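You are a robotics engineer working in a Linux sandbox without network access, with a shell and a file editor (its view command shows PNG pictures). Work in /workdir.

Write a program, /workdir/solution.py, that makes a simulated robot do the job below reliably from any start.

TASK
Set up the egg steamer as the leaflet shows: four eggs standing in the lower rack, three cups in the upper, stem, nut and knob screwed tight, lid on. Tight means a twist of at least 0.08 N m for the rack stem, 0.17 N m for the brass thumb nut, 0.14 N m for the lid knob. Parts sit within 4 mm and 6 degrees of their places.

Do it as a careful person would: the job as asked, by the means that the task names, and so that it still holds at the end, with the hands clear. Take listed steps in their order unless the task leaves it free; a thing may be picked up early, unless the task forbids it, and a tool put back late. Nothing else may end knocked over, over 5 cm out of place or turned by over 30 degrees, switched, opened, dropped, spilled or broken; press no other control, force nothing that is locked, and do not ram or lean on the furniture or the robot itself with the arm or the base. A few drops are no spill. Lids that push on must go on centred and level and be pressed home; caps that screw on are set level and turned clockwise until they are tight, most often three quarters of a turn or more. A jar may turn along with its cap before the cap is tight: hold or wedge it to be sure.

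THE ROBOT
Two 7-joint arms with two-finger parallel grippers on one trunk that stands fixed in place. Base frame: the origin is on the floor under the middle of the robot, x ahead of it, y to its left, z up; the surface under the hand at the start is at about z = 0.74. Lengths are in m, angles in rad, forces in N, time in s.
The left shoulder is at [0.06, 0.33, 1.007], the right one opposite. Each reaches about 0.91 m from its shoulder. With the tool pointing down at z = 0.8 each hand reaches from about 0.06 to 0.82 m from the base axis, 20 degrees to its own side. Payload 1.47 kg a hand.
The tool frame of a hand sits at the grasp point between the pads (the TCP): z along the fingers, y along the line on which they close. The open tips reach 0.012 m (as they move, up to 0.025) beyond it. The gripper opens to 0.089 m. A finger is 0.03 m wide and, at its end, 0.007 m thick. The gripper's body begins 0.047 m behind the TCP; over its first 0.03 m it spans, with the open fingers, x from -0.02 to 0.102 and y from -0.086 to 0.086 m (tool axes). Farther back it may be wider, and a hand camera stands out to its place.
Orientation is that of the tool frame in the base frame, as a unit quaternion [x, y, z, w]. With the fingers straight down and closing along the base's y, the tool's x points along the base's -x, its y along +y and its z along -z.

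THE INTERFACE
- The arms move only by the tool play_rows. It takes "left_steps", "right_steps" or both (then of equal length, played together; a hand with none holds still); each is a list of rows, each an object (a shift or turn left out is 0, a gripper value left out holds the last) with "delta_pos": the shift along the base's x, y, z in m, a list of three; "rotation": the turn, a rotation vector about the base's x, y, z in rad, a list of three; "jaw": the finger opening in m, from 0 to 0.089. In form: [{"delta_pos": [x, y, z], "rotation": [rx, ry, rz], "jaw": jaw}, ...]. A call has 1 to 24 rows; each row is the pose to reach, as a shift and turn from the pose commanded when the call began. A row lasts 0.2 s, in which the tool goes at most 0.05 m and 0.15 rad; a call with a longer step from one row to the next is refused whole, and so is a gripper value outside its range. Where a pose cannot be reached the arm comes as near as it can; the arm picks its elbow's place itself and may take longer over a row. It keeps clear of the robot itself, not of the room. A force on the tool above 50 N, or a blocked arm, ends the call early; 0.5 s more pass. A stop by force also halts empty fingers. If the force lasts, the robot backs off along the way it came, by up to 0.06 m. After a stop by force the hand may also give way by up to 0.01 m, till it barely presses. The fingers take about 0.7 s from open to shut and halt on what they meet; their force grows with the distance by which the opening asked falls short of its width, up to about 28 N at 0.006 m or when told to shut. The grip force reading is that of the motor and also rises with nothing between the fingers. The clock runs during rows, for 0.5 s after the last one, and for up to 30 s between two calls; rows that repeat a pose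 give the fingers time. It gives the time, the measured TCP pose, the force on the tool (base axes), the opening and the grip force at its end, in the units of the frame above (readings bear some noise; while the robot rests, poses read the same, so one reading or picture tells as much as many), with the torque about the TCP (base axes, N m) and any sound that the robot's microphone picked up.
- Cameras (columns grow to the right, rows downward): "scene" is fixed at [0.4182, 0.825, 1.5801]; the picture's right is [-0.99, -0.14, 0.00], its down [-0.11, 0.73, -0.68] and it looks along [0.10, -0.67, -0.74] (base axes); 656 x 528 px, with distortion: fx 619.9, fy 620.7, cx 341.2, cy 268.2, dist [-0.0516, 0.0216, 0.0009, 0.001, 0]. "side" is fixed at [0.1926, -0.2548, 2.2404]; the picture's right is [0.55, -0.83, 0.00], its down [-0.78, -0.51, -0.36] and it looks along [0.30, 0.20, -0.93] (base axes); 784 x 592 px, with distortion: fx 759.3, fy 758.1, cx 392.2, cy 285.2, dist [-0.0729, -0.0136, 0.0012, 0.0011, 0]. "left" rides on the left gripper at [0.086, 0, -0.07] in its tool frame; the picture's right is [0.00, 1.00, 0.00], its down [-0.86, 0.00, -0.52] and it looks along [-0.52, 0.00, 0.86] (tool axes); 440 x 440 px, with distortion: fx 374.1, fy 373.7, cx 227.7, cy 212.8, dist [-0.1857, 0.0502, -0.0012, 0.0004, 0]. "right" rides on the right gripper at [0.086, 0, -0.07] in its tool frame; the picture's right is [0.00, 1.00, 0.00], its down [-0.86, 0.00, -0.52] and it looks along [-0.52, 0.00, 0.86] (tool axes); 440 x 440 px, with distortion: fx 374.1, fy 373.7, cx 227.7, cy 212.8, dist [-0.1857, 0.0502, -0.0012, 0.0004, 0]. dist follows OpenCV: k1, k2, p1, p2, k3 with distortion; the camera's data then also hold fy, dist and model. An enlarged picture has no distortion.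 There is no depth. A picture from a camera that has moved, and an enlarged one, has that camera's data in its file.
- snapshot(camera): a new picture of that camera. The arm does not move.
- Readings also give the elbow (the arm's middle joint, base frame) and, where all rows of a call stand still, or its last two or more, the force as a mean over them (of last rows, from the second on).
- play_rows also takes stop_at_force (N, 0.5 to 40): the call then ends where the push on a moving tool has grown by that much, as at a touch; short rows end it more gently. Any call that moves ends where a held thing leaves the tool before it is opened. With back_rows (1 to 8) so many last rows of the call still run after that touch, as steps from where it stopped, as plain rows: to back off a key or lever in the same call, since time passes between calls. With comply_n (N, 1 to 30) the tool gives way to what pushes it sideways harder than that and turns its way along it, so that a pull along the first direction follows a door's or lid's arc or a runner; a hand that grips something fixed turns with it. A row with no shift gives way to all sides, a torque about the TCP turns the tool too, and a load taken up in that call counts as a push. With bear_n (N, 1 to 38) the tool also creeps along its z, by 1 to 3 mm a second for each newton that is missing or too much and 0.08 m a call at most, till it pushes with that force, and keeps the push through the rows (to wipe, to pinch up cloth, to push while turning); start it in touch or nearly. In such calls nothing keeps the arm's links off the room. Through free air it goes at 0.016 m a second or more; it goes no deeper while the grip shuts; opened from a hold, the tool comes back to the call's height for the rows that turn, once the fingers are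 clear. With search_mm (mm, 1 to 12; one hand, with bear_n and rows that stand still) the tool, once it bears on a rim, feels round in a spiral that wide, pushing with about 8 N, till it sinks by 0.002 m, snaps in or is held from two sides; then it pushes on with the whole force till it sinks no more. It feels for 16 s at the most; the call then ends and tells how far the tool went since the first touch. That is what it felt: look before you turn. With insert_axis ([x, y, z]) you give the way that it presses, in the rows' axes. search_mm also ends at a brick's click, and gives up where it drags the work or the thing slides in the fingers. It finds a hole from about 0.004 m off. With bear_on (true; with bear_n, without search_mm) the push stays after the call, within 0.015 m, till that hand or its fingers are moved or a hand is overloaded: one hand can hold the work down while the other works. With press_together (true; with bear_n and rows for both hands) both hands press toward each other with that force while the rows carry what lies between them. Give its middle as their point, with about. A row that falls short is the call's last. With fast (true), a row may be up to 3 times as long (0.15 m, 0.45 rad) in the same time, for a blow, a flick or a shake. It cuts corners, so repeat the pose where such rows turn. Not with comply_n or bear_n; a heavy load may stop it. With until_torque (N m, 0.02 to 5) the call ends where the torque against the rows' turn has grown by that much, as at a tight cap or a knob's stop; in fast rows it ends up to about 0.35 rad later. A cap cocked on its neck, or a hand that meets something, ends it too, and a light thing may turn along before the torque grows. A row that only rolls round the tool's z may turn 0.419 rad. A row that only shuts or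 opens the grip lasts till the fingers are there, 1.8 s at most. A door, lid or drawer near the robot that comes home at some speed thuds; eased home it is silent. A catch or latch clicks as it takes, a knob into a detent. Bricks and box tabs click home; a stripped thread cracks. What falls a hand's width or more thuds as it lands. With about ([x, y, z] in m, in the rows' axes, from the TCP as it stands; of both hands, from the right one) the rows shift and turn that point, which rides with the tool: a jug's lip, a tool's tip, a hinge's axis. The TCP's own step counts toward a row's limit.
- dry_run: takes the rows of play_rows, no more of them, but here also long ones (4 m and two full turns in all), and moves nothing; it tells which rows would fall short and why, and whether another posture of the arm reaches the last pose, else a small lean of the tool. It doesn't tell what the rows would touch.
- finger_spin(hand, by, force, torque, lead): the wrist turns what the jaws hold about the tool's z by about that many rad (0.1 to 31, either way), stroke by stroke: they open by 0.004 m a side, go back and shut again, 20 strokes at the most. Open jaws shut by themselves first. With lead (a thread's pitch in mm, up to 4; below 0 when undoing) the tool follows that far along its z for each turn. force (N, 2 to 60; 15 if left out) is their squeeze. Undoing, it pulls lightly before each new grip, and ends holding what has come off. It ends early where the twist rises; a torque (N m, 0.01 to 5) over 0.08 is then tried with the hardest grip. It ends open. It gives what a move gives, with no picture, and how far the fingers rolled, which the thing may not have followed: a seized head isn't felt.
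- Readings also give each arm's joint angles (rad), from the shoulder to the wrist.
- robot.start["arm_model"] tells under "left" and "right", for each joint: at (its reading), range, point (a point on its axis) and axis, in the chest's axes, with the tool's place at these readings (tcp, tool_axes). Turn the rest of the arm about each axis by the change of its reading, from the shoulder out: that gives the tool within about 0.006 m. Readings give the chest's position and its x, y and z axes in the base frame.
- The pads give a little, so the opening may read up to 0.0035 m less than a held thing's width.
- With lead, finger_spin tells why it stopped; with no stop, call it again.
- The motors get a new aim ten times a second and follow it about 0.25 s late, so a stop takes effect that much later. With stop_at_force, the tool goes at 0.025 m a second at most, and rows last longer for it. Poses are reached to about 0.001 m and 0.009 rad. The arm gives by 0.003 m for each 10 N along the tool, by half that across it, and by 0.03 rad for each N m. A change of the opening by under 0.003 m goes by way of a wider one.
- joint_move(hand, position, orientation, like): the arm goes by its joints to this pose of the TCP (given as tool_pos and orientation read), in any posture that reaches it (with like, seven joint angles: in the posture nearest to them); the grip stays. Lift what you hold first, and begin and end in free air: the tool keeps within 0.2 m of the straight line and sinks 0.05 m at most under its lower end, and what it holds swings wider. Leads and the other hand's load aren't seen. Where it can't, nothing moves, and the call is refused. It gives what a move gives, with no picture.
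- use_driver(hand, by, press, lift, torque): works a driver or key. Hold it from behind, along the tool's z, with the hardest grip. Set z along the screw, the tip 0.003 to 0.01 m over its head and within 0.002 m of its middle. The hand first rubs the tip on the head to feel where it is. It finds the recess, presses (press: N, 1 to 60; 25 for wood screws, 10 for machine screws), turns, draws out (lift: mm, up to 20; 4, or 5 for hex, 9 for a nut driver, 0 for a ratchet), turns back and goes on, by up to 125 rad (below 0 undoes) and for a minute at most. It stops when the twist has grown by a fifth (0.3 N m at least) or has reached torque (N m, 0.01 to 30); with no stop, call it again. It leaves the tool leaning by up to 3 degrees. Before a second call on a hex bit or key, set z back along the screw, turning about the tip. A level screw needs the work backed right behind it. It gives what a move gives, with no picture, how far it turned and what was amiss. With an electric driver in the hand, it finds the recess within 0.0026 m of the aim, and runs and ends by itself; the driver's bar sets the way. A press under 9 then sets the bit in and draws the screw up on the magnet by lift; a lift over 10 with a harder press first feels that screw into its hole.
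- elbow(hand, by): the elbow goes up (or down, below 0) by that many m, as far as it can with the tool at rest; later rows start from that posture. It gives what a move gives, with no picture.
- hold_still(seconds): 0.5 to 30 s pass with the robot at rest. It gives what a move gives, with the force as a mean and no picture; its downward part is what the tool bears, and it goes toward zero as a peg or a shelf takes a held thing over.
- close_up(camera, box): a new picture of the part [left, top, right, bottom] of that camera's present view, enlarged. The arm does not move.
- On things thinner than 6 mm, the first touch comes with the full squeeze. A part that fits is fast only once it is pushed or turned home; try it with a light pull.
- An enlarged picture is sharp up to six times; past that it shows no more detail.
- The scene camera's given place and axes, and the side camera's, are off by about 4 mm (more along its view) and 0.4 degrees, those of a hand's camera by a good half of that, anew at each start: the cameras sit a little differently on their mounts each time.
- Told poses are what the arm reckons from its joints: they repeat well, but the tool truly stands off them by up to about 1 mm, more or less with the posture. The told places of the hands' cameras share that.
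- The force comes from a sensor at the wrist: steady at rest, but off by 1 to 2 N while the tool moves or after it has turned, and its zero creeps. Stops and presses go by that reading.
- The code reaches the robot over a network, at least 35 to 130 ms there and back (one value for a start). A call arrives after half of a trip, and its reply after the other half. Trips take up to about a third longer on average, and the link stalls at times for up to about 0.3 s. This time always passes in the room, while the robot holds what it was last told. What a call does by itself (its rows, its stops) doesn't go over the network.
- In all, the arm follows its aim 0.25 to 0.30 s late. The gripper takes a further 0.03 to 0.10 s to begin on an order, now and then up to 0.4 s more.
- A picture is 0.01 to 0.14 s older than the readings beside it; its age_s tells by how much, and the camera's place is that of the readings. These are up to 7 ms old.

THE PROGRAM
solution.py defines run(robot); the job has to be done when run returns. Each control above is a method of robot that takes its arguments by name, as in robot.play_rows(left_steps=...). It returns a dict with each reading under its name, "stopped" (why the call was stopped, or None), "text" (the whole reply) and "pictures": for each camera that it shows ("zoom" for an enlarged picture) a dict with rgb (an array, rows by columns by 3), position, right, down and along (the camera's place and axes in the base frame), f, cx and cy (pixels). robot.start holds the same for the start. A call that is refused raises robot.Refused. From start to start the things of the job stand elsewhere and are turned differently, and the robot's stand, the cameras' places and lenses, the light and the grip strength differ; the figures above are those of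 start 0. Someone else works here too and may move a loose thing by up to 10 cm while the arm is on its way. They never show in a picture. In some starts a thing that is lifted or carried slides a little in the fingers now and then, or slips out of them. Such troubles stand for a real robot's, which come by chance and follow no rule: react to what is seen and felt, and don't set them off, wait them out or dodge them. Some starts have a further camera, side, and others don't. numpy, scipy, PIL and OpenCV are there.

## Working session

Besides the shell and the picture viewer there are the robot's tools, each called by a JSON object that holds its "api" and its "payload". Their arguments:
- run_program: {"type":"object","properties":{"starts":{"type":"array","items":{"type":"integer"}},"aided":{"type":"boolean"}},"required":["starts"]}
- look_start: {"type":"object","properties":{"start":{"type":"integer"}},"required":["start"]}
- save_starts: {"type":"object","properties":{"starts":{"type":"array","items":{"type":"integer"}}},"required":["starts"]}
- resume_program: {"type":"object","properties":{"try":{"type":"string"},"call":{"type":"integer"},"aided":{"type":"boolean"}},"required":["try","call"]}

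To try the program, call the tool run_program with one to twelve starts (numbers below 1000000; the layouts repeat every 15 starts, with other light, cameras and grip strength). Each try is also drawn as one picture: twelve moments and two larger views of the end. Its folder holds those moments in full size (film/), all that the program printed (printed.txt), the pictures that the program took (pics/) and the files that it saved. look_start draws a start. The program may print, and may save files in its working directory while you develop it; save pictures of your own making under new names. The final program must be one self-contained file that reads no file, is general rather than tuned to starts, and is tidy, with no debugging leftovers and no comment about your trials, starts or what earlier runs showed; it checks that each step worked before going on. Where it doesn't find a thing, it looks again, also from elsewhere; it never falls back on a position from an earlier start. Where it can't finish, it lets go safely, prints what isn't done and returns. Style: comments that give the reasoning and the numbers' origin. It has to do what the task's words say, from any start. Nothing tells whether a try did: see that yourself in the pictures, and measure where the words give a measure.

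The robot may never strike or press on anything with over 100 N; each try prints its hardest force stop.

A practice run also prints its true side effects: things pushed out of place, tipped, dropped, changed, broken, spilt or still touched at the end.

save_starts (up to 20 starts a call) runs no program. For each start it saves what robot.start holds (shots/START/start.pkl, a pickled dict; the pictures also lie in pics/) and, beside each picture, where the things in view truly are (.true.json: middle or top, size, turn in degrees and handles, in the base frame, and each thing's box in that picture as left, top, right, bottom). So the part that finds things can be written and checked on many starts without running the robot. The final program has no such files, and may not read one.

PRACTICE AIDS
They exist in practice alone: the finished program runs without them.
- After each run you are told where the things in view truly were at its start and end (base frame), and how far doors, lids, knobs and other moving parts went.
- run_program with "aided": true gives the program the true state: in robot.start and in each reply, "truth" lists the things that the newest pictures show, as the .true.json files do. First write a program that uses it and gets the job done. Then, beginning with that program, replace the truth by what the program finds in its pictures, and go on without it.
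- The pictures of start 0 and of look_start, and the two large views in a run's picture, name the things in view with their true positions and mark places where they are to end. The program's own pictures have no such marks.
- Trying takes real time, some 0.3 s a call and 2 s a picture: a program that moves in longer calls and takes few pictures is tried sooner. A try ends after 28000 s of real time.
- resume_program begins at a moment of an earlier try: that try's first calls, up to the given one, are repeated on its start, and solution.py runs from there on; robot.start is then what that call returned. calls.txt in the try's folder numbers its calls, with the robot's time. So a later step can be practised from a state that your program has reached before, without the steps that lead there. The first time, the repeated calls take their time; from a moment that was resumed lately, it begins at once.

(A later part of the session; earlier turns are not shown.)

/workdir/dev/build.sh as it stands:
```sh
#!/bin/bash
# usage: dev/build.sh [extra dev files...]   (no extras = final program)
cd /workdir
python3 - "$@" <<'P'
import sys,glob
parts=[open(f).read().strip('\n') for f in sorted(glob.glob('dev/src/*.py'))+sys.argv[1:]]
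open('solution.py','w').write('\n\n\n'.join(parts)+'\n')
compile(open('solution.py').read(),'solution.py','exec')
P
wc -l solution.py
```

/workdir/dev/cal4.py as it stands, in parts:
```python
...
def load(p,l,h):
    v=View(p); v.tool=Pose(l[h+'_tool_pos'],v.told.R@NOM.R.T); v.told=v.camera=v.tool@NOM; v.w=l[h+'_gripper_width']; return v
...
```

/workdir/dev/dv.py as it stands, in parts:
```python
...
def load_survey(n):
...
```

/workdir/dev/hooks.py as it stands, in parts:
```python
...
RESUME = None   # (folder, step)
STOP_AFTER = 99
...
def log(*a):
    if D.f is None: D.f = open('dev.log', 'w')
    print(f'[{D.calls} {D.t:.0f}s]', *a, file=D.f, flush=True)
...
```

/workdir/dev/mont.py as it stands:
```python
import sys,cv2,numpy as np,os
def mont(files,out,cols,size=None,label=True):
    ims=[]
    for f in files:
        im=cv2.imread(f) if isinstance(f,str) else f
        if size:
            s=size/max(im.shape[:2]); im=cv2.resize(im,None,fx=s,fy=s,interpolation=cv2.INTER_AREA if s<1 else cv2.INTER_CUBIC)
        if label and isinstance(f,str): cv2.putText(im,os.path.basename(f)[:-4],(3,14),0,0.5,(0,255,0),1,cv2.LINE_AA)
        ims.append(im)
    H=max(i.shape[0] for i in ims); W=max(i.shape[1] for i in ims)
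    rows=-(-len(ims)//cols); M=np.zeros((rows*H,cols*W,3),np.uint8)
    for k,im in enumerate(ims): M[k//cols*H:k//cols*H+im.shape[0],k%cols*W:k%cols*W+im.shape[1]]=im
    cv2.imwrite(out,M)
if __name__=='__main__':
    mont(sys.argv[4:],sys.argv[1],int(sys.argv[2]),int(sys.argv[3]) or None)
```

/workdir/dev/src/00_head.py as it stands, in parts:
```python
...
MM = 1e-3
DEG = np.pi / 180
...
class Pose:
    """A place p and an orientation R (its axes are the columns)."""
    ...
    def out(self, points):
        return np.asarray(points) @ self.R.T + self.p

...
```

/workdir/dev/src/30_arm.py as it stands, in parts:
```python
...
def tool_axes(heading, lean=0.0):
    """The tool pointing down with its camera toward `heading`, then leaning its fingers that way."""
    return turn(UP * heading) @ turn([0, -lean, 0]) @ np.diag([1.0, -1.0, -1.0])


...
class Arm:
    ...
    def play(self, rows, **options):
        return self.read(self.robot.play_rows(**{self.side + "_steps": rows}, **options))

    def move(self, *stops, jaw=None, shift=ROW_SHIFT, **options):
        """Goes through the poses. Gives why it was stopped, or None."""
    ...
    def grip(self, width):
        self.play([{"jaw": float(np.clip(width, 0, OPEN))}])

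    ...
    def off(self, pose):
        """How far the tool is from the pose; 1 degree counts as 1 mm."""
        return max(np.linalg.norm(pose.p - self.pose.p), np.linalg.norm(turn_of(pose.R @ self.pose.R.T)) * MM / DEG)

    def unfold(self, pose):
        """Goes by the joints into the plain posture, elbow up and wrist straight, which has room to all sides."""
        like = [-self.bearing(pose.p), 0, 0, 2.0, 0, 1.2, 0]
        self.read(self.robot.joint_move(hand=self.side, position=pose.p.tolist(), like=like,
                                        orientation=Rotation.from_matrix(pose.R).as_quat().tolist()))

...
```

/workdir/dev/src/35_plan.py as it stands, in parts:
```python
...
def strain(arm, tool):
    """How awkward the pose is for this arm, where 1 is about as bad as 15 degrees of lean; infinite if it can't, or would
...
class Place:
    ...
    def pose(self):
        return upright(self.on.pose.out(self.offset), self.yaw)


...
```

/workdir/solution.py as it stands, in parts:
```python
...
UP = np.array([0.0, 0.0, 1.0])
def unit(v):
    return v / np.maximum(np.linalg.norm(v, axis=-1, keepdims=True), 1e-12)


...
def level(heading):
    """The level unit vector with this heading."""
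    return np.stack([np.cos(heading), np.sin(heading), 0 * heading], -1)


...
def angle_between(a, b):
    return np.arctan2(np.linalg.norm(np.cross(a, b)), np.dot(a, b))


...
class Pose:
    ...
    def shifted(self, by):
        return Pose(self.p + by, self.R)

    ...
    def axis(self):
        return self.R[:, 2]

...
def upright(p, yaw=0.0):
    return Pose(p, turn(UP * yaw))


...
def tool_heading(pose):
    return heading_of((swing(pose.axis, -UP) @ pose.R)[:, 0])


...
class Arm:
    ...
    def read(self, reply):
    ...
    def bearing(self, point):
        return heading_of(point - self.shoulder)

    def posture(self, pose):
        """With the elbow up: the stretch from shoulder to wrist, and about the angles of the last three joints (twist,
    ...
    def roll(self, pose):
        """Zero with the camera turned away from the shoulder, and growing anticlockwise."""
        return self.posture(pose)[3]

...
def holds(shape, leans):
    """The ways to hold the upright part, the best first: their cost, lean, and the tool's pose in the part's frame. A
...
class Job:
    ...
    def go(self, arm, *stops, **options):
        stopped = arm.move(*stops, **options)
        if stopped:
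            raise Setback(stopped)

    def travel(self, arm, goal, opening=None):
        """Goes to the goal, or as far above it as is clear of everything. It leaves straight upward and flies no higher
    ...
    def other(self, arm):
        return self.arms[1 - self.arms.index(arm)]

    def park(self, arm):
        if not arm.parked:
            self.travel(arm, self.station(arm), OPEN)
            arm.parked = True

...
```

{"api": "run_program", "payload": {"starts": [0], "aided": true}}

```text
start 0: the program ran to its end; ended at 379 s after 188 calls; force stops 0; side effects: st egg1 broken; picture: runs/014_start0/film.png
truly, at the start (base frame, m): steamer pot middle [0.65, 0.03, 0.766], turned -90.0 degrees; egg rack middle [0.576, 0.378, 0.769], turned -90.0 degrees; steamer ring middle [0.718, -0.187, 0.783], turned -90.0 degrees; cup rack middle [0.724, 0.242, 0.752], turned -90.0 degrees; glass steamer lid middle [0.583, -0.312, 0.765], turned -90.0 degrees; brown hen egg middle [0.434, 0.058, 0.768], turned 13.0 degrees; brown hen egg middle [0.428, 0.235, 0.768], turned 85.0 degrees; brown hen egg middle [0.451, 0.159, 0.768], turned 83.0 degrees; brown hen egg middle [0.596, 0.186, 0.775], turned -90.0 degrees; poaching cup middle [0.741, 0.395, 0.756], turned -119.0 degrees; poaching cup middle [0.878, 0.323, 0.752], turned 100.0 degrees; poaching cup middle [0.424, -0.097, 0.752], turned -93.0 degrees; rack stem middle [0.775, -0.355, 0.782], turned -90.0 degrees; brass thumb nut middle [0.538, -0.193, 0.75], turned 4.0 degrees; lid knob middle [0.888, -0.384, 0.753], turned 107.0 degrees; grey lid tray middle [0.65, -0.25, 0.747], turned -90.0 degrees
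truly, at the end (base frame, m): steamer pot middle [0.651, 0.03, 0.766], turned -90.0 degrees; egg rack middle [0.656, 0.031, 0.77], turned -112.0 degrees; steamer ring middle [0.718, -0.187, 0.783], turned -90.0 degrees; cup rack middle [0.724, 0.242, 0.752], turned -90.0 degrees; glass steamer lid middle [0.583, -0.312, 0.765], turned -90.0 degrees; brown hen egg middle [0.618, 0.064, 0.788], turned 30.0 degrees; brown hen egg middle [-8.7, 4.501, -59.972], turned -17.0 degrees; brown hen egg middle [0.679, -0.017, 0.776], turned -92.0 degrees; brown hen egg middle [0.687, 0.065, 0.788], turned -14.0 degrees; poaching cup middle [0.741, 0.395, 0.756], turned -119.0 degrees; poaching cup middle [0.878, 0.323, 0.752], turned 100.0 degrees; poaching cup middle [0.424, -0.097, 0.752], turned -93.0 degrees; rack stem middle [0.656, 0.031, 0.824], turned -65.0 degrees; brass thumb nut middle [0.538, -0.193, 0.75], turned 5.0 degrees; lid knob middle [0.888, -0.384, 0.753], turned 107.0 degrees; grey lid tray middle [0.65, -0.25, 0.747], turned -90.0 degrees
the egg isn't where it was
the egg isn't where it was
^^^^^^^^^^^^^^^^^^^^^^^^^^
  File "solution.py", line 1522, in g
    try: return f(self, *a, **k)
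                ~^^^^^^^^^^^^^^^
  File "solution.py", line 1355, in bring
    thing = min(loose, key=lambda thing: thing.pose.tilt + thing.apart(place.on))
ValueError: min() iterable argument is empty
```

```bash
cd /workdir && cat runs/014_start0/dev.log | cut -c1-220 | tail -n +9 | head -90
```

```text
[38 83s]   examine [15] egg rack s0.68 at [649.9  27.8 769.9] tilt 0.2/0 ERR [-0.1 -1.2 -0.1] dyaw -0.1
[38 83s] STEP 3 bring stem
[42 95s]   ELBOW [ 241.1 -508.  1163. ]
[43 95s]   examine [16, 17] stem s0.46 at [ 774.8 -354.6  782.5] tilt 0.0/0 ERR [-0.2  0.4  0.5]
[43 95s]   plan r c1.3 h0 l7 > h30 l7 off-0 d14.0 gaps10,10 to [649.9  27.8 784.9]
[44 97s]   ELBOW [ 234.1 -505.  1173. ]
[47 104s]   took w14.8 f28 off[-0.2  0.5 -0.5]
[50 109s]   hold [18] moved [-1.6 -0.5  0.9] turned [-0.2  1.  -0.1] at [648.9  26.9 868.7] tilt 1.3/0 ERR [-2.1 -0.1 -1.3]
[50 109s]   on egg rack at [650.3  29.3 769.9] tilt 0.2/0 ERR [ 0.3  0.3 -0.1] dyaw -0.1
[52 113s]   lower -> 9.2 xy [ 1. -0.] F [ 0.2 -0.3  0.4]
[55 116s]   lower -> 8.1 xy [-0.3  0.1] F [-0.4 -0.2  0.5]
[56 119s]   lower -> 2.2 xy [ 0.8 -0.5] F [ 0.  -0.3  0.6]
[60 125s]   examine [19] stem s0.56 at [654.8  29.9 826.4] tilt 0.6/0 ERR [-0.2  0.9 -0.6]
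[60 125s] STEP 4 screw stem
[69 147s]   stroke 0 close F[ 0.2 -0.3  0.2] press F[-2.5  1.1  5.7] dz-0.1 end roll -1.40 dz-0.8 F[-4.6  0.2  4.7] tz 0.020 zero shift [ 0.2  0.3 -0.4] 0.010
[75 160s]   stroke 1 close F[-0.9  0.1  0.1] press F[-4.9  1.5  4.6] dz-0.3 end roll -1.39 dz-0.7 F[-4.1  0.9  4. ] tz 0.020 zero shift [-0.6  0.3  0.3] -0.010
[81 172s]   stroke 2 close F[-0.8 -0.2  0.1] press F[-3.2  1.2  5.7] dz-0.3 end roll -1.40 dz-0.4 F[-4.   0.   4.7] tz 0.020 zero shift [-0.1  0.1 -0.4] 0.000
[87 185s]   stroke 3 close F[-0.2  0.1  0. ] press F[-2.6  1.4  5.8] dz-0.1 end roll -1.39 dz-0.5 F[-3.2  1.7  5.9] tz 0.020 zero shift [-0.1  0.4 -0.1] 0.010
[93 198s]   stroke 4 close F[-0.6  0.3  0. ] press F[-2.9  1.7  5.4] dz-0.1 end roll -1.41 dz-0.6 F[-5.2  2.1  6.2] tz 0.010 zero shift [ 0.4  0.4 -0.2] 0.000
[99 213s]   stroke 5 close F[-0.3 -0.1  0.3] press F[-2.3  1.1  4.6] dz0.1 end roll -1.39 dz-0.3 F[-2.4  0.9  4.5] tz 0.010 zero shift [-0.7  0.2 -0.3] 0.010
[103 223s]   stopped: stopped in row 10 (left hand): the torque grew by the amount asked; the commanded pose is now the measured one
[103 223s]     extra 0 roll -0.413 tz -0.040
[104 224s]     extra 1 roll -0.485 tz 0.050
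[105 225s]     extra 2 roll -0.568 tz 0.060
[106 226s]     extra 3 roll -0.653 tz 0.040
[107 227s]     extra 4 roll -0.725 tz 0.050
[108 228s]     extra 5 roll -0.811 tz 0.040
[111 231s]   stroke 6 close F[ 0.3  0.  -0.1] press F[-2.3  1.3  5.6] dz0.4 end roll -0.41 dz0.1 F[ 0.  -0.1  0.2] tz 0.050 zero shift [-0.2 -0.1  0.3] 0.000
[114 234s]   examine [20] stem s0.57 at [655.4  30.9 823.4] tilt 0.6/0 ERR [-0.6 -0.1 -0.6]
[114 234s]    truth pot at [649.2  29.3 766. ] tilt 0.0/0 ERR [-1.8 -0.7  0. ] dyaw -0.4
[114 234s]    truth egg rack at [650.3  29.3 769.9] tilt 0.2/0 ERR [-5.7 -1.7 -0.1] dyaw 21.9
[114 234s] STEP 5 bring egg
[118 242s]   examine [21, 22] egg s0.80 at [595.5 185.1 774.8] tilt 0.0/0 ERR [-0.5 -0.9 -0.2]
[118 242s]   plan l c2.0 h-15 l7 > h60 l7 off5 d13.0 gaps10,10 to [686.5  65.3 749.9]
[121 251s]   took w42.1 f1 off[-0.3  0.2 -0.7]
[124 256s]   hold [23] moved [ 0.2 -0.1  0.3] turned [ 0.2  0.2 -0.1] at [687.8  65.6 869. ] tilt 0.5/1 ERR [-0.2 -0.4  0. ]
[124 256s]   on egg rack at [650.3  29.3 769.9] tilt 0.2/0 ERR [-5.7 -1.7 -0.1] dyaw 21.9
[126 262s]   lower -> -0.8 xy [ 0.3 -0.2] F [-0.7 -0.1  0.8]
[132 270s]   examine [24, 25] egg s0.82 at [686.3  64.8 787.7] tilt 7.9/9 ERR [-0.7 -0.2 -0.3]
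[132 270s] STEP 6 bring egg
[136 280s]   examine [26, 27] egg s0.75 at [433.2  57.9 767.6] tilt 0.0/0 ERR [-0.8 -0.1 -0.4]
[136 280s]   plan l c3.0 h-30 l0 > h-15 l0 off0 d13.0 gaps10,3 to [614.4  65.4 749.7]
[139 289s]   took w42.4 f1 off[-0.3  0.5  0.2]
[142 292s]   hold [28] moved [-0.1 -0.2  0.2] turned [ 0.4  0.2 -0. ] at [614.7  65.  828.5] tilt 0.6/1 ERR [-0.3 -1.  -0.5]
[142 292s]   on egg rack at [650.3  29.3 769.9] tilt 0.2/0 ERR [-5.7 -1.7 -0.1] dyaw 21.9
[144 297s]   lower -> -2.1 xy [ 0.2 -0.1] F [0.1 0.1 1. ]
[150 307s]   examine [29, 30] egg s0.77 at [617.5  64.  787.3] tilt 8.6/9 ERR [-0.5 -1.  -0.7]
[150 307s] STEP 7 bring egg
[154 316s]   examine [31, 32] egg s0.72 at [450.8 158.7 767.7] tilt 0.0/0 ERR [-0.2 -0.3 -0.3]
[154 316s]   plan l c1.8 h-30 l7 > h-120 l8 off5 d13.0 gaps10,10 to [614.3  -6.7 749.7]
[157 325s]   took w43.2 f6 off[-0.1  0.1 -0.2]
[160 331s]   hold [33] moved [ 0.2 -0.  -0.1] turned [-0.   0.3  0. ] at [615.   -6.8 830.5] tilt 0.5/0 ERR [-1.  -0.8 -0.5]
[160 331s]   on egg rack at [650.3  29.3 769.9] tilt 0.2/0 ERR [-5.7 -1.7 -0.1] dyaw 21.9
[162 335s]   lower -> 9.2 xy [-0.8  0.6] F [-0.2 -0.2  0.3]
[169 345s] SETBACK the egg isn't where it was
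[173 353s]   examine [36, 37] egg s0.69 at [427.9 234.7 768. ] tilt 0.0/0 ERR [-0.1 -0.3 -0. ]
[173 353s]   plan l c1.8 h-15 l7 > h-120 l8 off5 d13.0 gaps10,10 to [614.3  -6.7 749.7]
[176 362s]   took w42.9 f4 off[ 0.1  0.1 -0. ]
[179 366s]   hold [38] moved [-0.  -0.1  0.3] turned [ 0.4 -1.1 -0.2] at [614.8  -6.9 828.7] tilt 1.3/0 ERR [-1.2 -0.9 -0.3]
[179 366s]   on egg rack at [650.3  29.3 769.9] tilt 0.2/0 ERR [-5.7 -1.7 -0.1] dyaw 21.9
[181 369s]   lower -> 26.3 xy [-0.2  0.1] F [ 0.2 -0.4 -0.3]
[183 371s]   SOUND heard crash
[188 379s] SETBACK the egg isn't where it was
[188 379s] Traceback (most recent call last):
  File "solution.py", line 1534, in run
    try: _run(Logged(robot))
         ~~~~^^^^^^^^^^^^^^^
  File "solution.py", line 1393, in run
    job.assemble()
    ~~~~~~~~~~~~^^
  File "solution.py", line 1380, in assemble
    self.bring(EGG, Place(rack, hole - UP * 9.6 * MM))
    ~~~~~~~~~~^^^^^^^^^^^^^^^^^^^^^^^^^^^^^^^^^^^^^^^^
  File "solution.py", line 1522, in g
    try: return f(self, *a, **k)
                ~^^^^^^^^^^^^^^^
  File "solution.py", line 1355, in bring
    thing = min(loose, key=lambda thing: thing.pose.tilt + thing.apart(place.on))
ValueError: min() iterable argument is empty

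[188 379s] DONE
```

```bash
cd /workdir
python3 - <<'P'
import pickle
d=pickle.load(open('/workdir/runs/014_start0/v020.pkl','rb')); print([t for t in d['truth'] if 'stem' in t['name']])
P
cat > dev/t_elbow.py <<'P'
import pickle
def run(robot):
    L=Arm(robot,'left'); R=Arm(robot,'right'); el={}
    f=Arm.read
    def rd(s,rep): el[s.side]=np.array(rep[s.side+'_elbow']); return f(s,rep)
    Arm.read=rd
    def P(x,y,z,h,l): return Pose([x,y,z],tool_axes(h*DEG,l*DEG))
    L.unfold(P(0.45,0.36,1.05,0,10)); R.unfold(P(0.5,-0.36,1.05,0,10))
    rng=np.random.default_rng(int(abs(robot.start['left_tool_pos'][0])*1e4)); out=[]
    while len(out)<40:
        g=P(rng.uniform(0.45,0.88),rng.uniform(-0.55,-0.2),rng.uniform(0.9,0.97),rng.uniform(-150,150),rng.choice([0,15,30,45]))
        if not np.isfinite(strain(R,g)) or g.out([0,0,-0.247])[1]<-0.56: continue
        st=R.move(g); out.append((g.p,g.R,el['right'],R.joints,R.off(g),st))
    pickle.dump(out,open('el.pkl','wb'))
    R.unfold(P(0.45,-0.36,1.05,0,10))
    # egg squeeze test
    e=[t for t in robot.snapshot(camera='scene')['truth'] if 'egg' in t['name'] and 'hen' in t['name'] and t['centre'][0]<0.5 and t['centre'][1]>0]
    if e:
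        c=np.array(e[0]['centre']); L.move(P(c[0],c[1],0.9,0,0),P(c[0],c[1],0.774,0,0))
        for w in (41.5,40.5,39.5,38.5,37,0):
            rep=L.play([{'jaw':w*MM}]); print(w,round(L.width*1e3,1),L.squeeze,rep.get('heard'),end=' | '); L.grip(0.055)
        L.move(P(c[0],c[1],0.95,0,0))
P
dev/build.sh dev/t_elbow.py
```

```text
[{'name': 'rack stem', 'centre': [0.656, 0.031, 0.824], 'size': [0.015, 0.015, 0.077], 'yaw': -65.0, 'tilt': 0, 'foot_top_z': [0.785, 0.862]}]
1419 solution.py
```

{"api": "run_program", "payload": {"starts": [16,31], "aided": true}}

```text
start 16: the program ran to its end; ended at 167 s after 63 calls; force stops 0; side effects: none; picture: runs/015_start16/film.png
truly, at the start (base frame, m): steamer pot middle [0.65, -0.07, 0.766], turned -90.0 degrees; egg rack middle [0.576, 0.278, 0.769], turned -90.0 degrees; steamer ring middle [0.718, -0.287, 0.783], turned -90.0 degrees; cup rack middle [0.724, 0.142, 0.752], turned -90.0 degrees; glass steamer lid middle [0.583, -0.412, 0.765], turned -90.0 degrees; brown hen egg middle [0.413, 0.183, 0.768], turned -170.0 degrees; brown hen egg middle [0.43, 0.05, 0.768], turned -58.0 degrees; brown hen egg middle [0.596, 0.154, 0.775], turned -90.0 degrees; brown hen egg middle [0.596, 0.086, 0.775], turned -90.0 degrees; poaching cup middle [0.706, 0.33, 0.756], turned -90.0 degrees; poaching cup middle [0.775, 0.274, 0.756], turned -90.0 degrees; poaching cup middle [0.428, -0.239, 0.752], turned -67.0 degrees; rack stem middle [0.775, -0.455, 0.782], turned -90.0 degrees; brass thumb nut middle [0.851, -0.345, 0.746], turned 82.0 degrees; lid knob middle [0.918, -0.451, 0.753], turned 28.0 degrees; grey egg tray middle [0.65, 0.21, 0.748], turned -90.0 degrees
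truly, at the end (base frame, m): steamer pot middle [0.65, -0.07, 0.766], turned -90.0 degrees; egg rack middle [0.576, 0.278, 0.769], turned -90.0 degrees; steamer ring middle [0.718, -0.287, 0.783], turned -90.0 degrees; cup rack middle [0.724, 0.142, 0.752], turned -90.0 degrees; glass steamer lid middle [0.583, -0.412, 0.765], turned -90.0 degrees; brown hen egg middle [0.413, 0.184, 0.767], turned -166.0 degrees; brown hen egg middle [0.43, 0.05, 0.768], turned -58.0 degrees; brown hen egg middle [0.596, 0.154, 0.775], turned -90.0 degrees; brown hen egg middle [0.596, 0.086, 0.775], turned -90.0 degrees; poaching cup middle [0.706, 0.33, 0.756], turned -90.0 degrees; poaching cup middle [0.775, 0.274, 0.756], turned -90.0 degrees; poaching cup middle [0.428, -0.239, 0.752], turned -67.0 degrees; rack stem middle [0.775, -0.455, 0.782], turned -90.0 degrees; brass thumb nut middle [0.851, -0.345, 0.746], turned 82.0 degrees; lid knob middle [0.918, -0.451, 0.753], turned 28.0 degrees; grey egg tray middle [0.65, 0.21, 0.748], turned -90.0 degrees
41.5 42.8 19.3 None | 40.5 42.8 4.9 None | 39.5 42.3 5.2 None | 38.5 42.3 7.9 None | 37 42.3 12.2 None | 0 42.0 26.1 None |

start 31: the program ran to its end; ended at 167 s after 63 calls; force stops 0; side effects: none; picture: runs/015_start31/film.png
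truly, at the start (base frame, m): steamer pot middle [0.65, -0.07, 0.766], turned -90.0 degrees; egg rack middle [0.576, 0.278, 0.769], turned -90.0 degrees; steamer ring middle [0.718, -0.287, 0.783], turned -90.0 degrees; cup rack middle [0.724, 0.142, 0.752], turned -90.0 degrees; glass steamer lid middle [0.583, -0.412, 0.765], turned -90.0 degrees; brown hen egg middle [0.413, 0.183, 0.768], turned -170.0 degrees; brown hen egg middle [0.43, 0.05, 0.768], turned -58.0 degrees; brown hen egg middle [0.596, 0.154, 0.775], turned -90.0 degrees; brown hen egg middle [0.596, 0.086, 0.775], turned -90.0 degrees; poaching cup middle [0.706, 0.33, 0.756], turned -90.0 degrees; poaching cup middle [0.775, 0.274, 0.756], turned -90.0 degrees; poaching cup middle [0.428, -0.239, 0.752], turned -67.0 degrees; rack stem middle [0.775, -0.455, 0.782], turned -90.0 degrees; brass thumb nut middle [0.851, -0.345, 0.746], turned 82.0 degrees; lid knob middle [0.918, -0.451, 0.753], turned 28.0 degrees; grey egg tray middle [0.65, 0.21, 0.748], turned -90.0 degrees
truly, at the end (base frame, m): steamer pot middle [0.65, -0.07, 0.766], turned -90.0 degrees; egg rack middle [0.576, 0.278, 0.769], turned -90.0 degrees; steamer ring middle [0.718, -0.287, 0.783], turned -90.0 degrees; cup rack middle [0.724, 0.142, 0.752], turned -90.0 degrees; glass steamer lid middle [0.583, -0.412, 0.765], turned -90.0 degrees; brown hen egg middle [0.413, 0.182, 0.767], turned -171.0 degrees; brown hen egg middle [0.43, 0.05, 0.768], turned -58.0 degrees; brown hen egg middle [0.596, 0.154, 0.775], turned -90.0 degrees; brown hen egg middle [0.596, 0.086, 0.775], turned -90.0 degrees; poaching cup middle [0.706, 0.33, 0.756], turned -90.0 degrees; poaching cup middle [0.775, 0.274, 0.756], turned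 -90.0 degrees; poaching cup middle [0.428, -0.239, 0.752], turned -67.0 degrees; rack stem middle [0.775, -0.455, 0.782], turned -90.0 degrees; lid knob middle [0.918, -0.451, 0.753], turned 28.0 degrees; grey egg tray middle [0.65, 0.21, 0.748], turned -90.0 degrees; grey lid tray middle [0.65, -0.35, 0.747], turned -90.0 degrees
41.5 42.7 2.2 None | 40.5 42.7 3.9 None | 39.5 42.7 7.1 None | 38.5 42.7 8.1 None | 37 42.7 13.1 None | 0 42.7 27.9 None |
```

```bash
cd /workdir; cat > /tmp/q.py <<'P'
exec(open('/workdir/dev/dv.py').read())
arms,V,T=load_survey(16); R=arms['right']; X=[];Y=[]
for f in glob.glob('runs/015_*/el.pkl'):
    for p,Rm,el,q,off,st in pickle.load(open(f,'rb')):
        g=Pose(p,Rm); s,tw,b,r=R.posture(g); w=g.out([0,0,-0.247]); lat=g.axis@level(R.bearing(w)+np.pi/2)
        way=w-R.shoulder; way=way-0.076*unit(way-(way@g.axis)*g.axis)
        X.append([1,-way[1],lat,r,s,]); Y.append(-el[1])
        if -el[1]>0.47 or off>0.003 or st: print(p,f'h{np.degrees(tool_heading(g)):.0f} l{np.degrees(angle_between(g.axis,-UP)):.0f} wy{w[1]:.2f} lat{lat:.2f} roll{r:.1f} tw{tw:.1f} s{s:.2f}',el,q,round(off*1e3,1),st)
X=np.array(X);Y=np.array(Y); c=np.linalg.lstsq(X,Y,rcond=None)[0]; np.set_printoptions(precision=3); print(c,(X@c-Y).std(),np.abs(X@c-Y).max(),Y.max())
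P
python3 /tmp/q.py
cat > dev/t_screw.py <<'P'
def _exp(self, thing, torque):
    pot = self.built[0]; grip = thing.shape.grip; hold = holds(thing.shape, [0.0])[0][2]
    arm = min(self.arms, key=lambda a: strain(a, upright(thing.pose.p, a.bearing(thing.pose.p)) @ hold))
    self.park(self.other(arm))
    centre = np.r_[pot.pose.p[:2], thing.pose.p[2]]; out = level(arm.bearing(centre))
    def tool(roll, p=centre): return upright(p - UP * 1.5 * MM, arm.bearing(centre) + roll) @ hold
    opening = grip.width + 14 * MM
    self.travel(arm, tool(1.9), opening); self.go(arm, tool(1.9), stop_at_force=4)
    def press(d, k):
        f0 = arm.force; by = (-UP - k * out) * d * MM
        arm.play([{'delta_pos': (by * s).tolist()} for s in (0.5, 1)]); f = arm.force - f0
        return f'press {d} k{k} Fr {f @ out:.1f} Ft {f @ np.cross(UP, out):.1f} Fz {f[2]:.1f}'
    def yaw():
        r = self.robot.snapshot(camera='scene')['truth']
        return [(t['name'][-4:], t['centre'][:2], t['yaw']) for t in r if t['name'] in ('egg rack', 'rack stem')]
    for n in range(9):
        f0, t0 = arm.force, arm.torque
        arm.grip(0); k = (0.2, 0.3, 0.4, 0.5, 0.3, 0.3, 0.3, 0.3, 0.3)[n]; s = press(6, k)
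        st = arm.play([{'rotation': [0, 0, -0.16 * k]} for k in range(1, 25)], until_torque=0.08)['stopped']
        f = arm.force - f0
        log(f'  stroke {n} {s} end roll {arm.roll(arm.pose):.2f} Fr {f @ out:.1f} Fz {f[2]:.1f} tz {arm.torque[2] - t0[2]:.3f}', yaw())
        if st: break
        arm.play([{'delta_pos': ((UP + k * out) * 6 * MM).tolist()}]); arm.grip(opening); self.go(arm, tool(1.9))
    for d, limit in ((6, 0.15), (10, 0.25), (20, 0.35), (30, 0.5), (30, 0.8)):
        arm.grip(opening); self.go(arm, tool(0.3)); t0 = arm.torque; arm.grip(0); s = press(d, 0.3); t1 = arm.torque; r0 = arm.roll(arm.pose); out_ = []
        for k in range(5):
            arm.play([{'rotation': [0, 0, -0.015]}, {'rotation': [0, 0, -0.03]}]); out_.append(f'{r0 - arm.roll(arm.pose):.3f}:{arm.torque[2] - t0[2]:.2f}')
            if arm.torque[2] - t0[2] > limit: break
        st = arm.play([{'rotation': [0, 0, -0.03 * k]} for k in range(1, 8)], until_torque=0.1)['stopped']
        log('  final', s, f'{t1[2] - t0[2]:.2f}', *out_, bool(st), f'{arm.torque[2] - t0[2]:.2f}')
        if not st: arm.play([{'delta_pos': ((UP + 0.3 * out) * d * MM).tolist()}])
        log('     ', yaw())
    arm.grip(opening); self.go(arm, arm.pose.shifted(UP * 0.08))
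    raise Enough
Job.screw = lambda self, *a: (setattr(self, 'robot', self.arms[0].robot), _exp(self, *a))
P
cat > dev/resume.sh <<'P'
#!/bin/bash
# usage: dev/resume.sh runfolder step [stop_after] [extra dev file]  -> builds solution.py, prints the call number
cd /workdir
sed "s#^RESUME = None#RESUME = ('/workdir/runs/$1', $2)#; s#^STOP_AFTER = 99#STOP_AFTER = ${3:-99}#" dev/hooks.py > /tmp/hooks_r.py
dev/build.sh $4 /tmp/hooks_r.py
python3 -c "import pickle;print('call',pickle.load(open('/workdir/runs/$1/state$2.pkl','rb'))['calls'])"
P
chmod +x dev/resume.sh; dev/resume.sh 014_start0 4 99 dev/t_screw.py
```

```text
[ 0.49 -0.25  0.96] h95 l45 wy-0.43 lat0.67 roll2.3 tw0.7 s0.41 [ 0.12 -0.6   1.12] [-1.55  1.2   1.72  2.17 -0.44  1.13 -1.23] 1.0 None
[ 0.65 -0.53  0.94] h78 l0 wy-0.53 lat0.00 roll1.7 tw0.0 s0.58 [ 0.22 -0.52  1.17] [-1.05  0.92  1.22  1.3  -0.85  1.47 -1.27] 1.3 None
[ 0.53 -0.38  0.96] h133 l30 wy-0.47 lat0.27 roll2.6 tw0.3 s0.54 [ 0.2  -0.55  1.15] [-1.2   1.07  1.56  1.54 -0.58  1.78 -1.93] 0.7 None
[ 0.52 -0.44  0.93] h117 l30 wy-0.55 lat0.32 roll2.6 tw0.3 s0.52 [ 0.15 -0.56  1.18] [ 1.73 -0.92 -1.73  1.7  -0.43  1.54 -1.93] 0.6 None
[ 0.57 -0.4   0.96] h117 l15 wy-0.45 lat0.20 roll2.4 tw0.2 s0.52 [ 0.19 -0.57  1.12] [ 1.9  -1.19 -1.4   1.62 -0.91  1.7  -1.57] 0.5 None
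[ 0.53 -0.23  0.95] h47 l15 wy-0.28 lat0.17 roll0.9 tw0.2 s0.39 [ 0.16 -0.55  1.18] [ 1.79 -0.97 -1.34  2.18 -0.95  1.13  0.03] 0.8 None
[ 0.69 -0.45  0.91] h-45 l15 wy-0.40 lat-0.16 roll-0.8 tw0.2 s0.53 [ 0.24 -0.49  1.19] [ 2.21 -0.82 -2.01  1.54 -1.02  1.17  1.19] 1.2 None
[ 0.51 -0.25  0.91] h147 l0 wy-0.25 lat0.00 roll2.4 tw0.0 s0.41 [ 0.21 -0.55  1.14] [ 1.98 -1.13 -1.37  2.09 -1.09  1.52 -1.61] 0.5 None
[ 0.51 -0.42  0.91] h-7 l15 wy-0.41 lat0.02 roll0.1 tw0.0 s0.35 [ 0.05 -0.5   1.25] [ 1.23 -0.62 -1.35  2.36 -0.86  0.83  0.54] 1.3 None
[ 0.69 -0.5   0.92] h-136 l0 wy-0.50 lat0.00 roll-2.1 tw0.0 s0.60 [ 0.35 -0.33  1.08] [ 0.07  1.15 -0.41  0.56  2.93 -1.65 -1.27] 134.8 None
[ 0.75 -0.49  0.95] h14 l15 wy-0.50 lat0.13 roll0.6 tw0.1 s0.60 [ 0.34 -0.38  1.1 ] [-0.22  1.1   0.28  0.42  2.69 -1.29 -2.61] 73.4 None
[ 0.7  -0.47  0.92] h15 l45 wy-0.51 lat0.42 roll1.9 tw1.5 s0.45 [ 0.23 -0.54  1.13] [-1.06  1.11  1.44  1.42  1.99 -0.73 -3.06] 1.0 None
[ 0.58 -0.49  0.9 ] h124 l15 wy-0.54 lat0.15 roll2.6 tw0.2 s0.54 [ 0.28 -0.53  1.05] [-0.92  1.47  1.9   1.35  1.57 -1.65 -3.06] 103.6 None
[ 0.63 -0.21  0.93] h59 l0 wy-0.21 lat0.00 roll0.8 tw0.0 s0.53 [ 0.34 -0.31  1.11] [-0.1   1.17  1.28  0.75  2.05 -1.67 -3.03] 35.3 None
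[ 0.59 -0.27  0.95] h54 l45 wy-0.42 lat0.65 roll2.0 tw1.2 s0.38 [ 0.3  -0.51  1.02] [-0.81  1.59  2.07  1.73  1.58 -1.46 -3.06] 15.1 None
[ 0.55 -0.45  0.94] h107 l15 wy-0.52 lat0.21 roll2.3 tw0.2 s0.50 [ 0.3  -0.51  1.03] [-0.8   1.59  2.07  1.73  1.59 -1.46 -3.06] 198.5 None
[ 0.45 -0.55  0.97] h-149 l0 wy-0.55 lat0.00 roll-2.1 tw0.0 s0.43 [ 0.18 -0.5   1.22] [-1.19  0.68  1.14  1.48  2.52 -1.38 -0.56] 0.6 None
[ 0.68 -0.27  0.94] h63 l0 wy-0.27 lat0.00 roll1.0 tw0.0 s0.58 [ 0.34 -0.34  1.1 ] [-0.18  1.13  0.81  0.45  2.42 -1.67 -2.97] 111.4 None
[ 0.77 -0.53  0.91] h-22 l15 wy-0.51 lat-0.03 roll-0.1 tw0.0 s0.62 [ 0.34 -0.34  1.1 ] [-0.19  1.12  0.81  0.47  2.42 -1.66 -2.96] 243.7 None
[ 0.74 -0.41  0.96] h37 l15 wy-0.45 lat0.19 roll0.9 tw0.2 s0.60 [ 0.34 -0.35  1.1 ] [-0.2   1.12  0.83  0.47  2.41 -1.65 -2.99] 141.5 None
[ 0.57 -0.25  0.96] h-116 l45 wy-0.10 lat-0.48 roll-2.5 tw0.5 s0.59 [ 0.32 -0.23  1.1 ] [ 0.39  1.08 -0.12  0.6   2.62 -1.64 -1.29] 32.4 None
[ 0.49 -0.29  0.96] h82 l0 wy-0.29 lat0.00 roll1.3 tw0.0 s0.40 [ 0.3  -0.5   1.04] [-0.79  1.52  2.    1.8   1.69 -1.65 -3.06] 54.6 None
[ 0.48 -0.5   0.92] h-95 l15 wy-0.43 lat-0.26 roll-1.6 tw0.3 s0.39 [ 0.21 -0.5   1.2 ] [-1.05  0.81  1.31  1.72  2.09 -1.41 -0.98] 0.7 None
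[ 0.62 -0.51  0.95] h-109 l30 wy-0.39 lat-0.49 roll-2.0 tw0.5 s0.55 [ 0.34 -0.37  1.09] [-0.22  1.14  0.46  0.48  2.29 -1.67 -1.35] 39.8 None
[ 0.47 -0.29  0.95] h133 l0 wy-0.29 lat0.00 roll2.2 tw0.0 s0.39 [ 0.26 -0.54  1.1 ] [-0.98  1.31  1.88  1.74  1.87 -1.65 -3.07] 91.9 None
[ 0.47   0.279  0.03   0.016 -0.195] 0.0805784214245014 0.21399645530318678 0.599
1544 solution.py
call 60
```

{"api": "resume_program", "payload": {"try": "014_start0", "call": 60, "aided": true}}

```text
start 0: the program ran to its end; ended at 287 s after 102 calls; force stops 0; side effects: none; picture: runs/016_start0/film.png
truly, at the start (base frame, m): steamer pot middle [0.65, 0.03, 0.766], turned -90.0 degrees; egg rack middle [0.576, 0.378, 0.769], turned -90.0 degrees; steamer ring middle [0.718, -0.187, 0.783], turned -90.0 degrees; cup rack middle [0.724, 0.242, 0.752], turned -90.0 degrees; glass steamer lid middle [0.583, -0.312, 0.765], turned -90.0 degrees; brown hen egg middle [0.434, 0.058, 0.768], turned 13.0 degrees; brown hen egg middle [0.428, 0.235, 0.768], turned 85.0 degrees; brown hen egg middle [0.451, 0.159, 0.768], turned 83.0 degrees; brown hen egg middle [0.596, 0.186, 0.775], turned -90.0 degrees; poaching cup middle [0.741, 0.395, 0.756], turned -119.0 degrees; poaching cup middle [0.878, 0.323, 0.752], turned 100.0 degrees; poaching cup middle [0.424, -0.097, 0.752], turned -93.0 degrees; rack stem middle [0.775, -0.355, 0.782], turned -90.0 degrees; brass thumb nut middle [0.538, -0.193, 0.75], turned 4.0 degrees; lid knob middle [0.888, -0.384, 0.753], turned 107.0 degrees; grey lid tray middle [0.65, -0.25, 0.747], turned -90.0 degrees
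truly, at the end (base frame, m): steamer pot middle [0.65, 0.03, 0.766], turned -90.0 degrees; egg rack middle [0.653, 0.029, 0.77], turned -88.0 degrees; steamer ring middle [0.718, -0.187, 0.783], turned -90.0 degrees; cup rack middle [0.724, 0.242, 0.752], turned -90.0 degrees; glass steamer lid middle [0.583, -0.312, 0.765], turned -90.0 degrees; brown hen egg middle [0.434, 0.058, 0.768], turned 13.0 degrees; brown hen egg middle [0.428, 0.235, 0.768], turned 85.0 degrees; brown hen egg middle [0.451, 0.159, 0.768], turned 83.0 degrees; brown hen egg middle [0.596, 0.186, 0.775], turned -90.0 degrees; poaching cup middle [0.741, 0.395, 0.756], turned -119.0 degrees; poaching cup middle [0.878, 0.323, 0.752], turned 100.0 degrees; poaching cup middle [0.424, -0.097, 0.752], turned -93.0 degrees; rack stem middle [0.653, 0.029, 0.824], turned -58.0 degrees; brass thumb nut middle [0.538, -0.193, 0.75], turned 5.0 degrees; lid knob middle [0.888, -0.384, 0.753], turned 107.0 degrees; steamer leaflet middle [0.93, 0.03, 0.873], turned -90.0 degrees
```

```bash
cd /workdir && cat runs/016_start0/dev.log | cut -c1-240
```

```text
[60 0s] STEP 4 screw stem
[68 146s]   stroke 0 press 6 k0.2 Fr -2.5 Ft 0.9 Fz 7.9 end roll -1.94 Fr -0.4 Fz 7.6 tz 0.020 [('rack', [0.65, 0.03], -90.0), ('stem', [0.65, 0.03], 83.0)]
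[76 163s]   stroke 1 press 6 k0.3 Fr -1.0 Ft -0.3 Fz 6.8 end roll -1.94 Fr 0.7 Fz 6.1 tz 0.010 [('rack', [0.65, 0.03], -91.0), ('stem', [0.65, 0.03], -136.0)]
[84 180s]   stroke 2 press 6 k0.4 Fr -1.2 Ft -0.1 Fz 7.3 end roll -1.95 Fr -0.6 Fz 6.7 tz 0.030 [('rack', [0.649, 0.03], -91.0), ('stem', [0.649, 0.03], 2.0)]
[92 198s]   stroke 3 press 6 k0.5 Fr 1.7 Ft -0.1 Fz 5.8 end roll -1.94 Fr 1.3 Fz 5.5 tz 0.010 [('rack', [0.649, 0.03], -91.0), ('stem', [0.649, 0.03], 144.0)]
[99 215s]   stopped: stopped in row 23 (left hand): the torque grew by the amount asked; the commanded pose is now the measured one
[100 215s]   stroke 4 press 6 k0.3 Fr -0.6 Ft -0.4 Fz 6.9 end roll -1.43 Fr 0.0 Fz 0.0 tz -0.020 [('rack', [0.649, 0.029], -88.0), ('stem', [0.649, 0.029], -42.0)]
[110 229s]   final press 6 k0.3 Fr 1.1 Ft 0.5 Fz 6.9 0.01 0.030:0.10 0.056:0.11 0.085:0.12 0.119:0.13 0.147:0.12 False 0.09
[112 230s]       [('rack', [0.649, 0.031], -88.0), ('stem', [0.649, 0.03], -48.0)]
[122 242s]   final press 10 k0.3 Fr 0.9 Ft 0.5 Fz 11.7 0.02 0.026:0.12 0.058:0.13 0.083:0.14 0.121:0.14 0.145:0.14 False 0.06
[124 243s]       [('rack', [0.65, 0.03], -88.0), ('stem', [0.65, 0.03], -58.0)]
[134 256s]   final press 20 k0.3 Fr 0.8 Ft 0.6 Fz 18.0 -0.04 0.027:0.06 0.051:0.09 0.085:0.12 0.112:0.15 0.138:0.15 False 0.07
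[136 258s]       [('rack', [0.65, 0.03], -89.0), ('stem', [0.651, 0.029], -59.0)]
[146 271s]   final press 30 k0.3 Fr 4.9 Ft 1.2 Fz 13.5 -0.11 0.027:0.06 0.053:0.11 0.080:0.20 0.117:0.21 0.145:0.17 False 0.09
[148 272s]       [('rack', [0.651, 0.028], -88.0), ('stem', [0.651, 0.028], -58.0)]
[158 284s]   final press 30 k0.3 Fr 3.6 Ft -0.1 Fz 13.5 -0.10 0.020:0.02 0.049:0.09 0.078:0.19 0.109:0.20 0.142:0.14 False 0.07
[160 285s]       [('rack', [0.653, 0.028], -88.0), ('stem', [0.654, 0.027], -58.0)]
[162 287s] DONE
```

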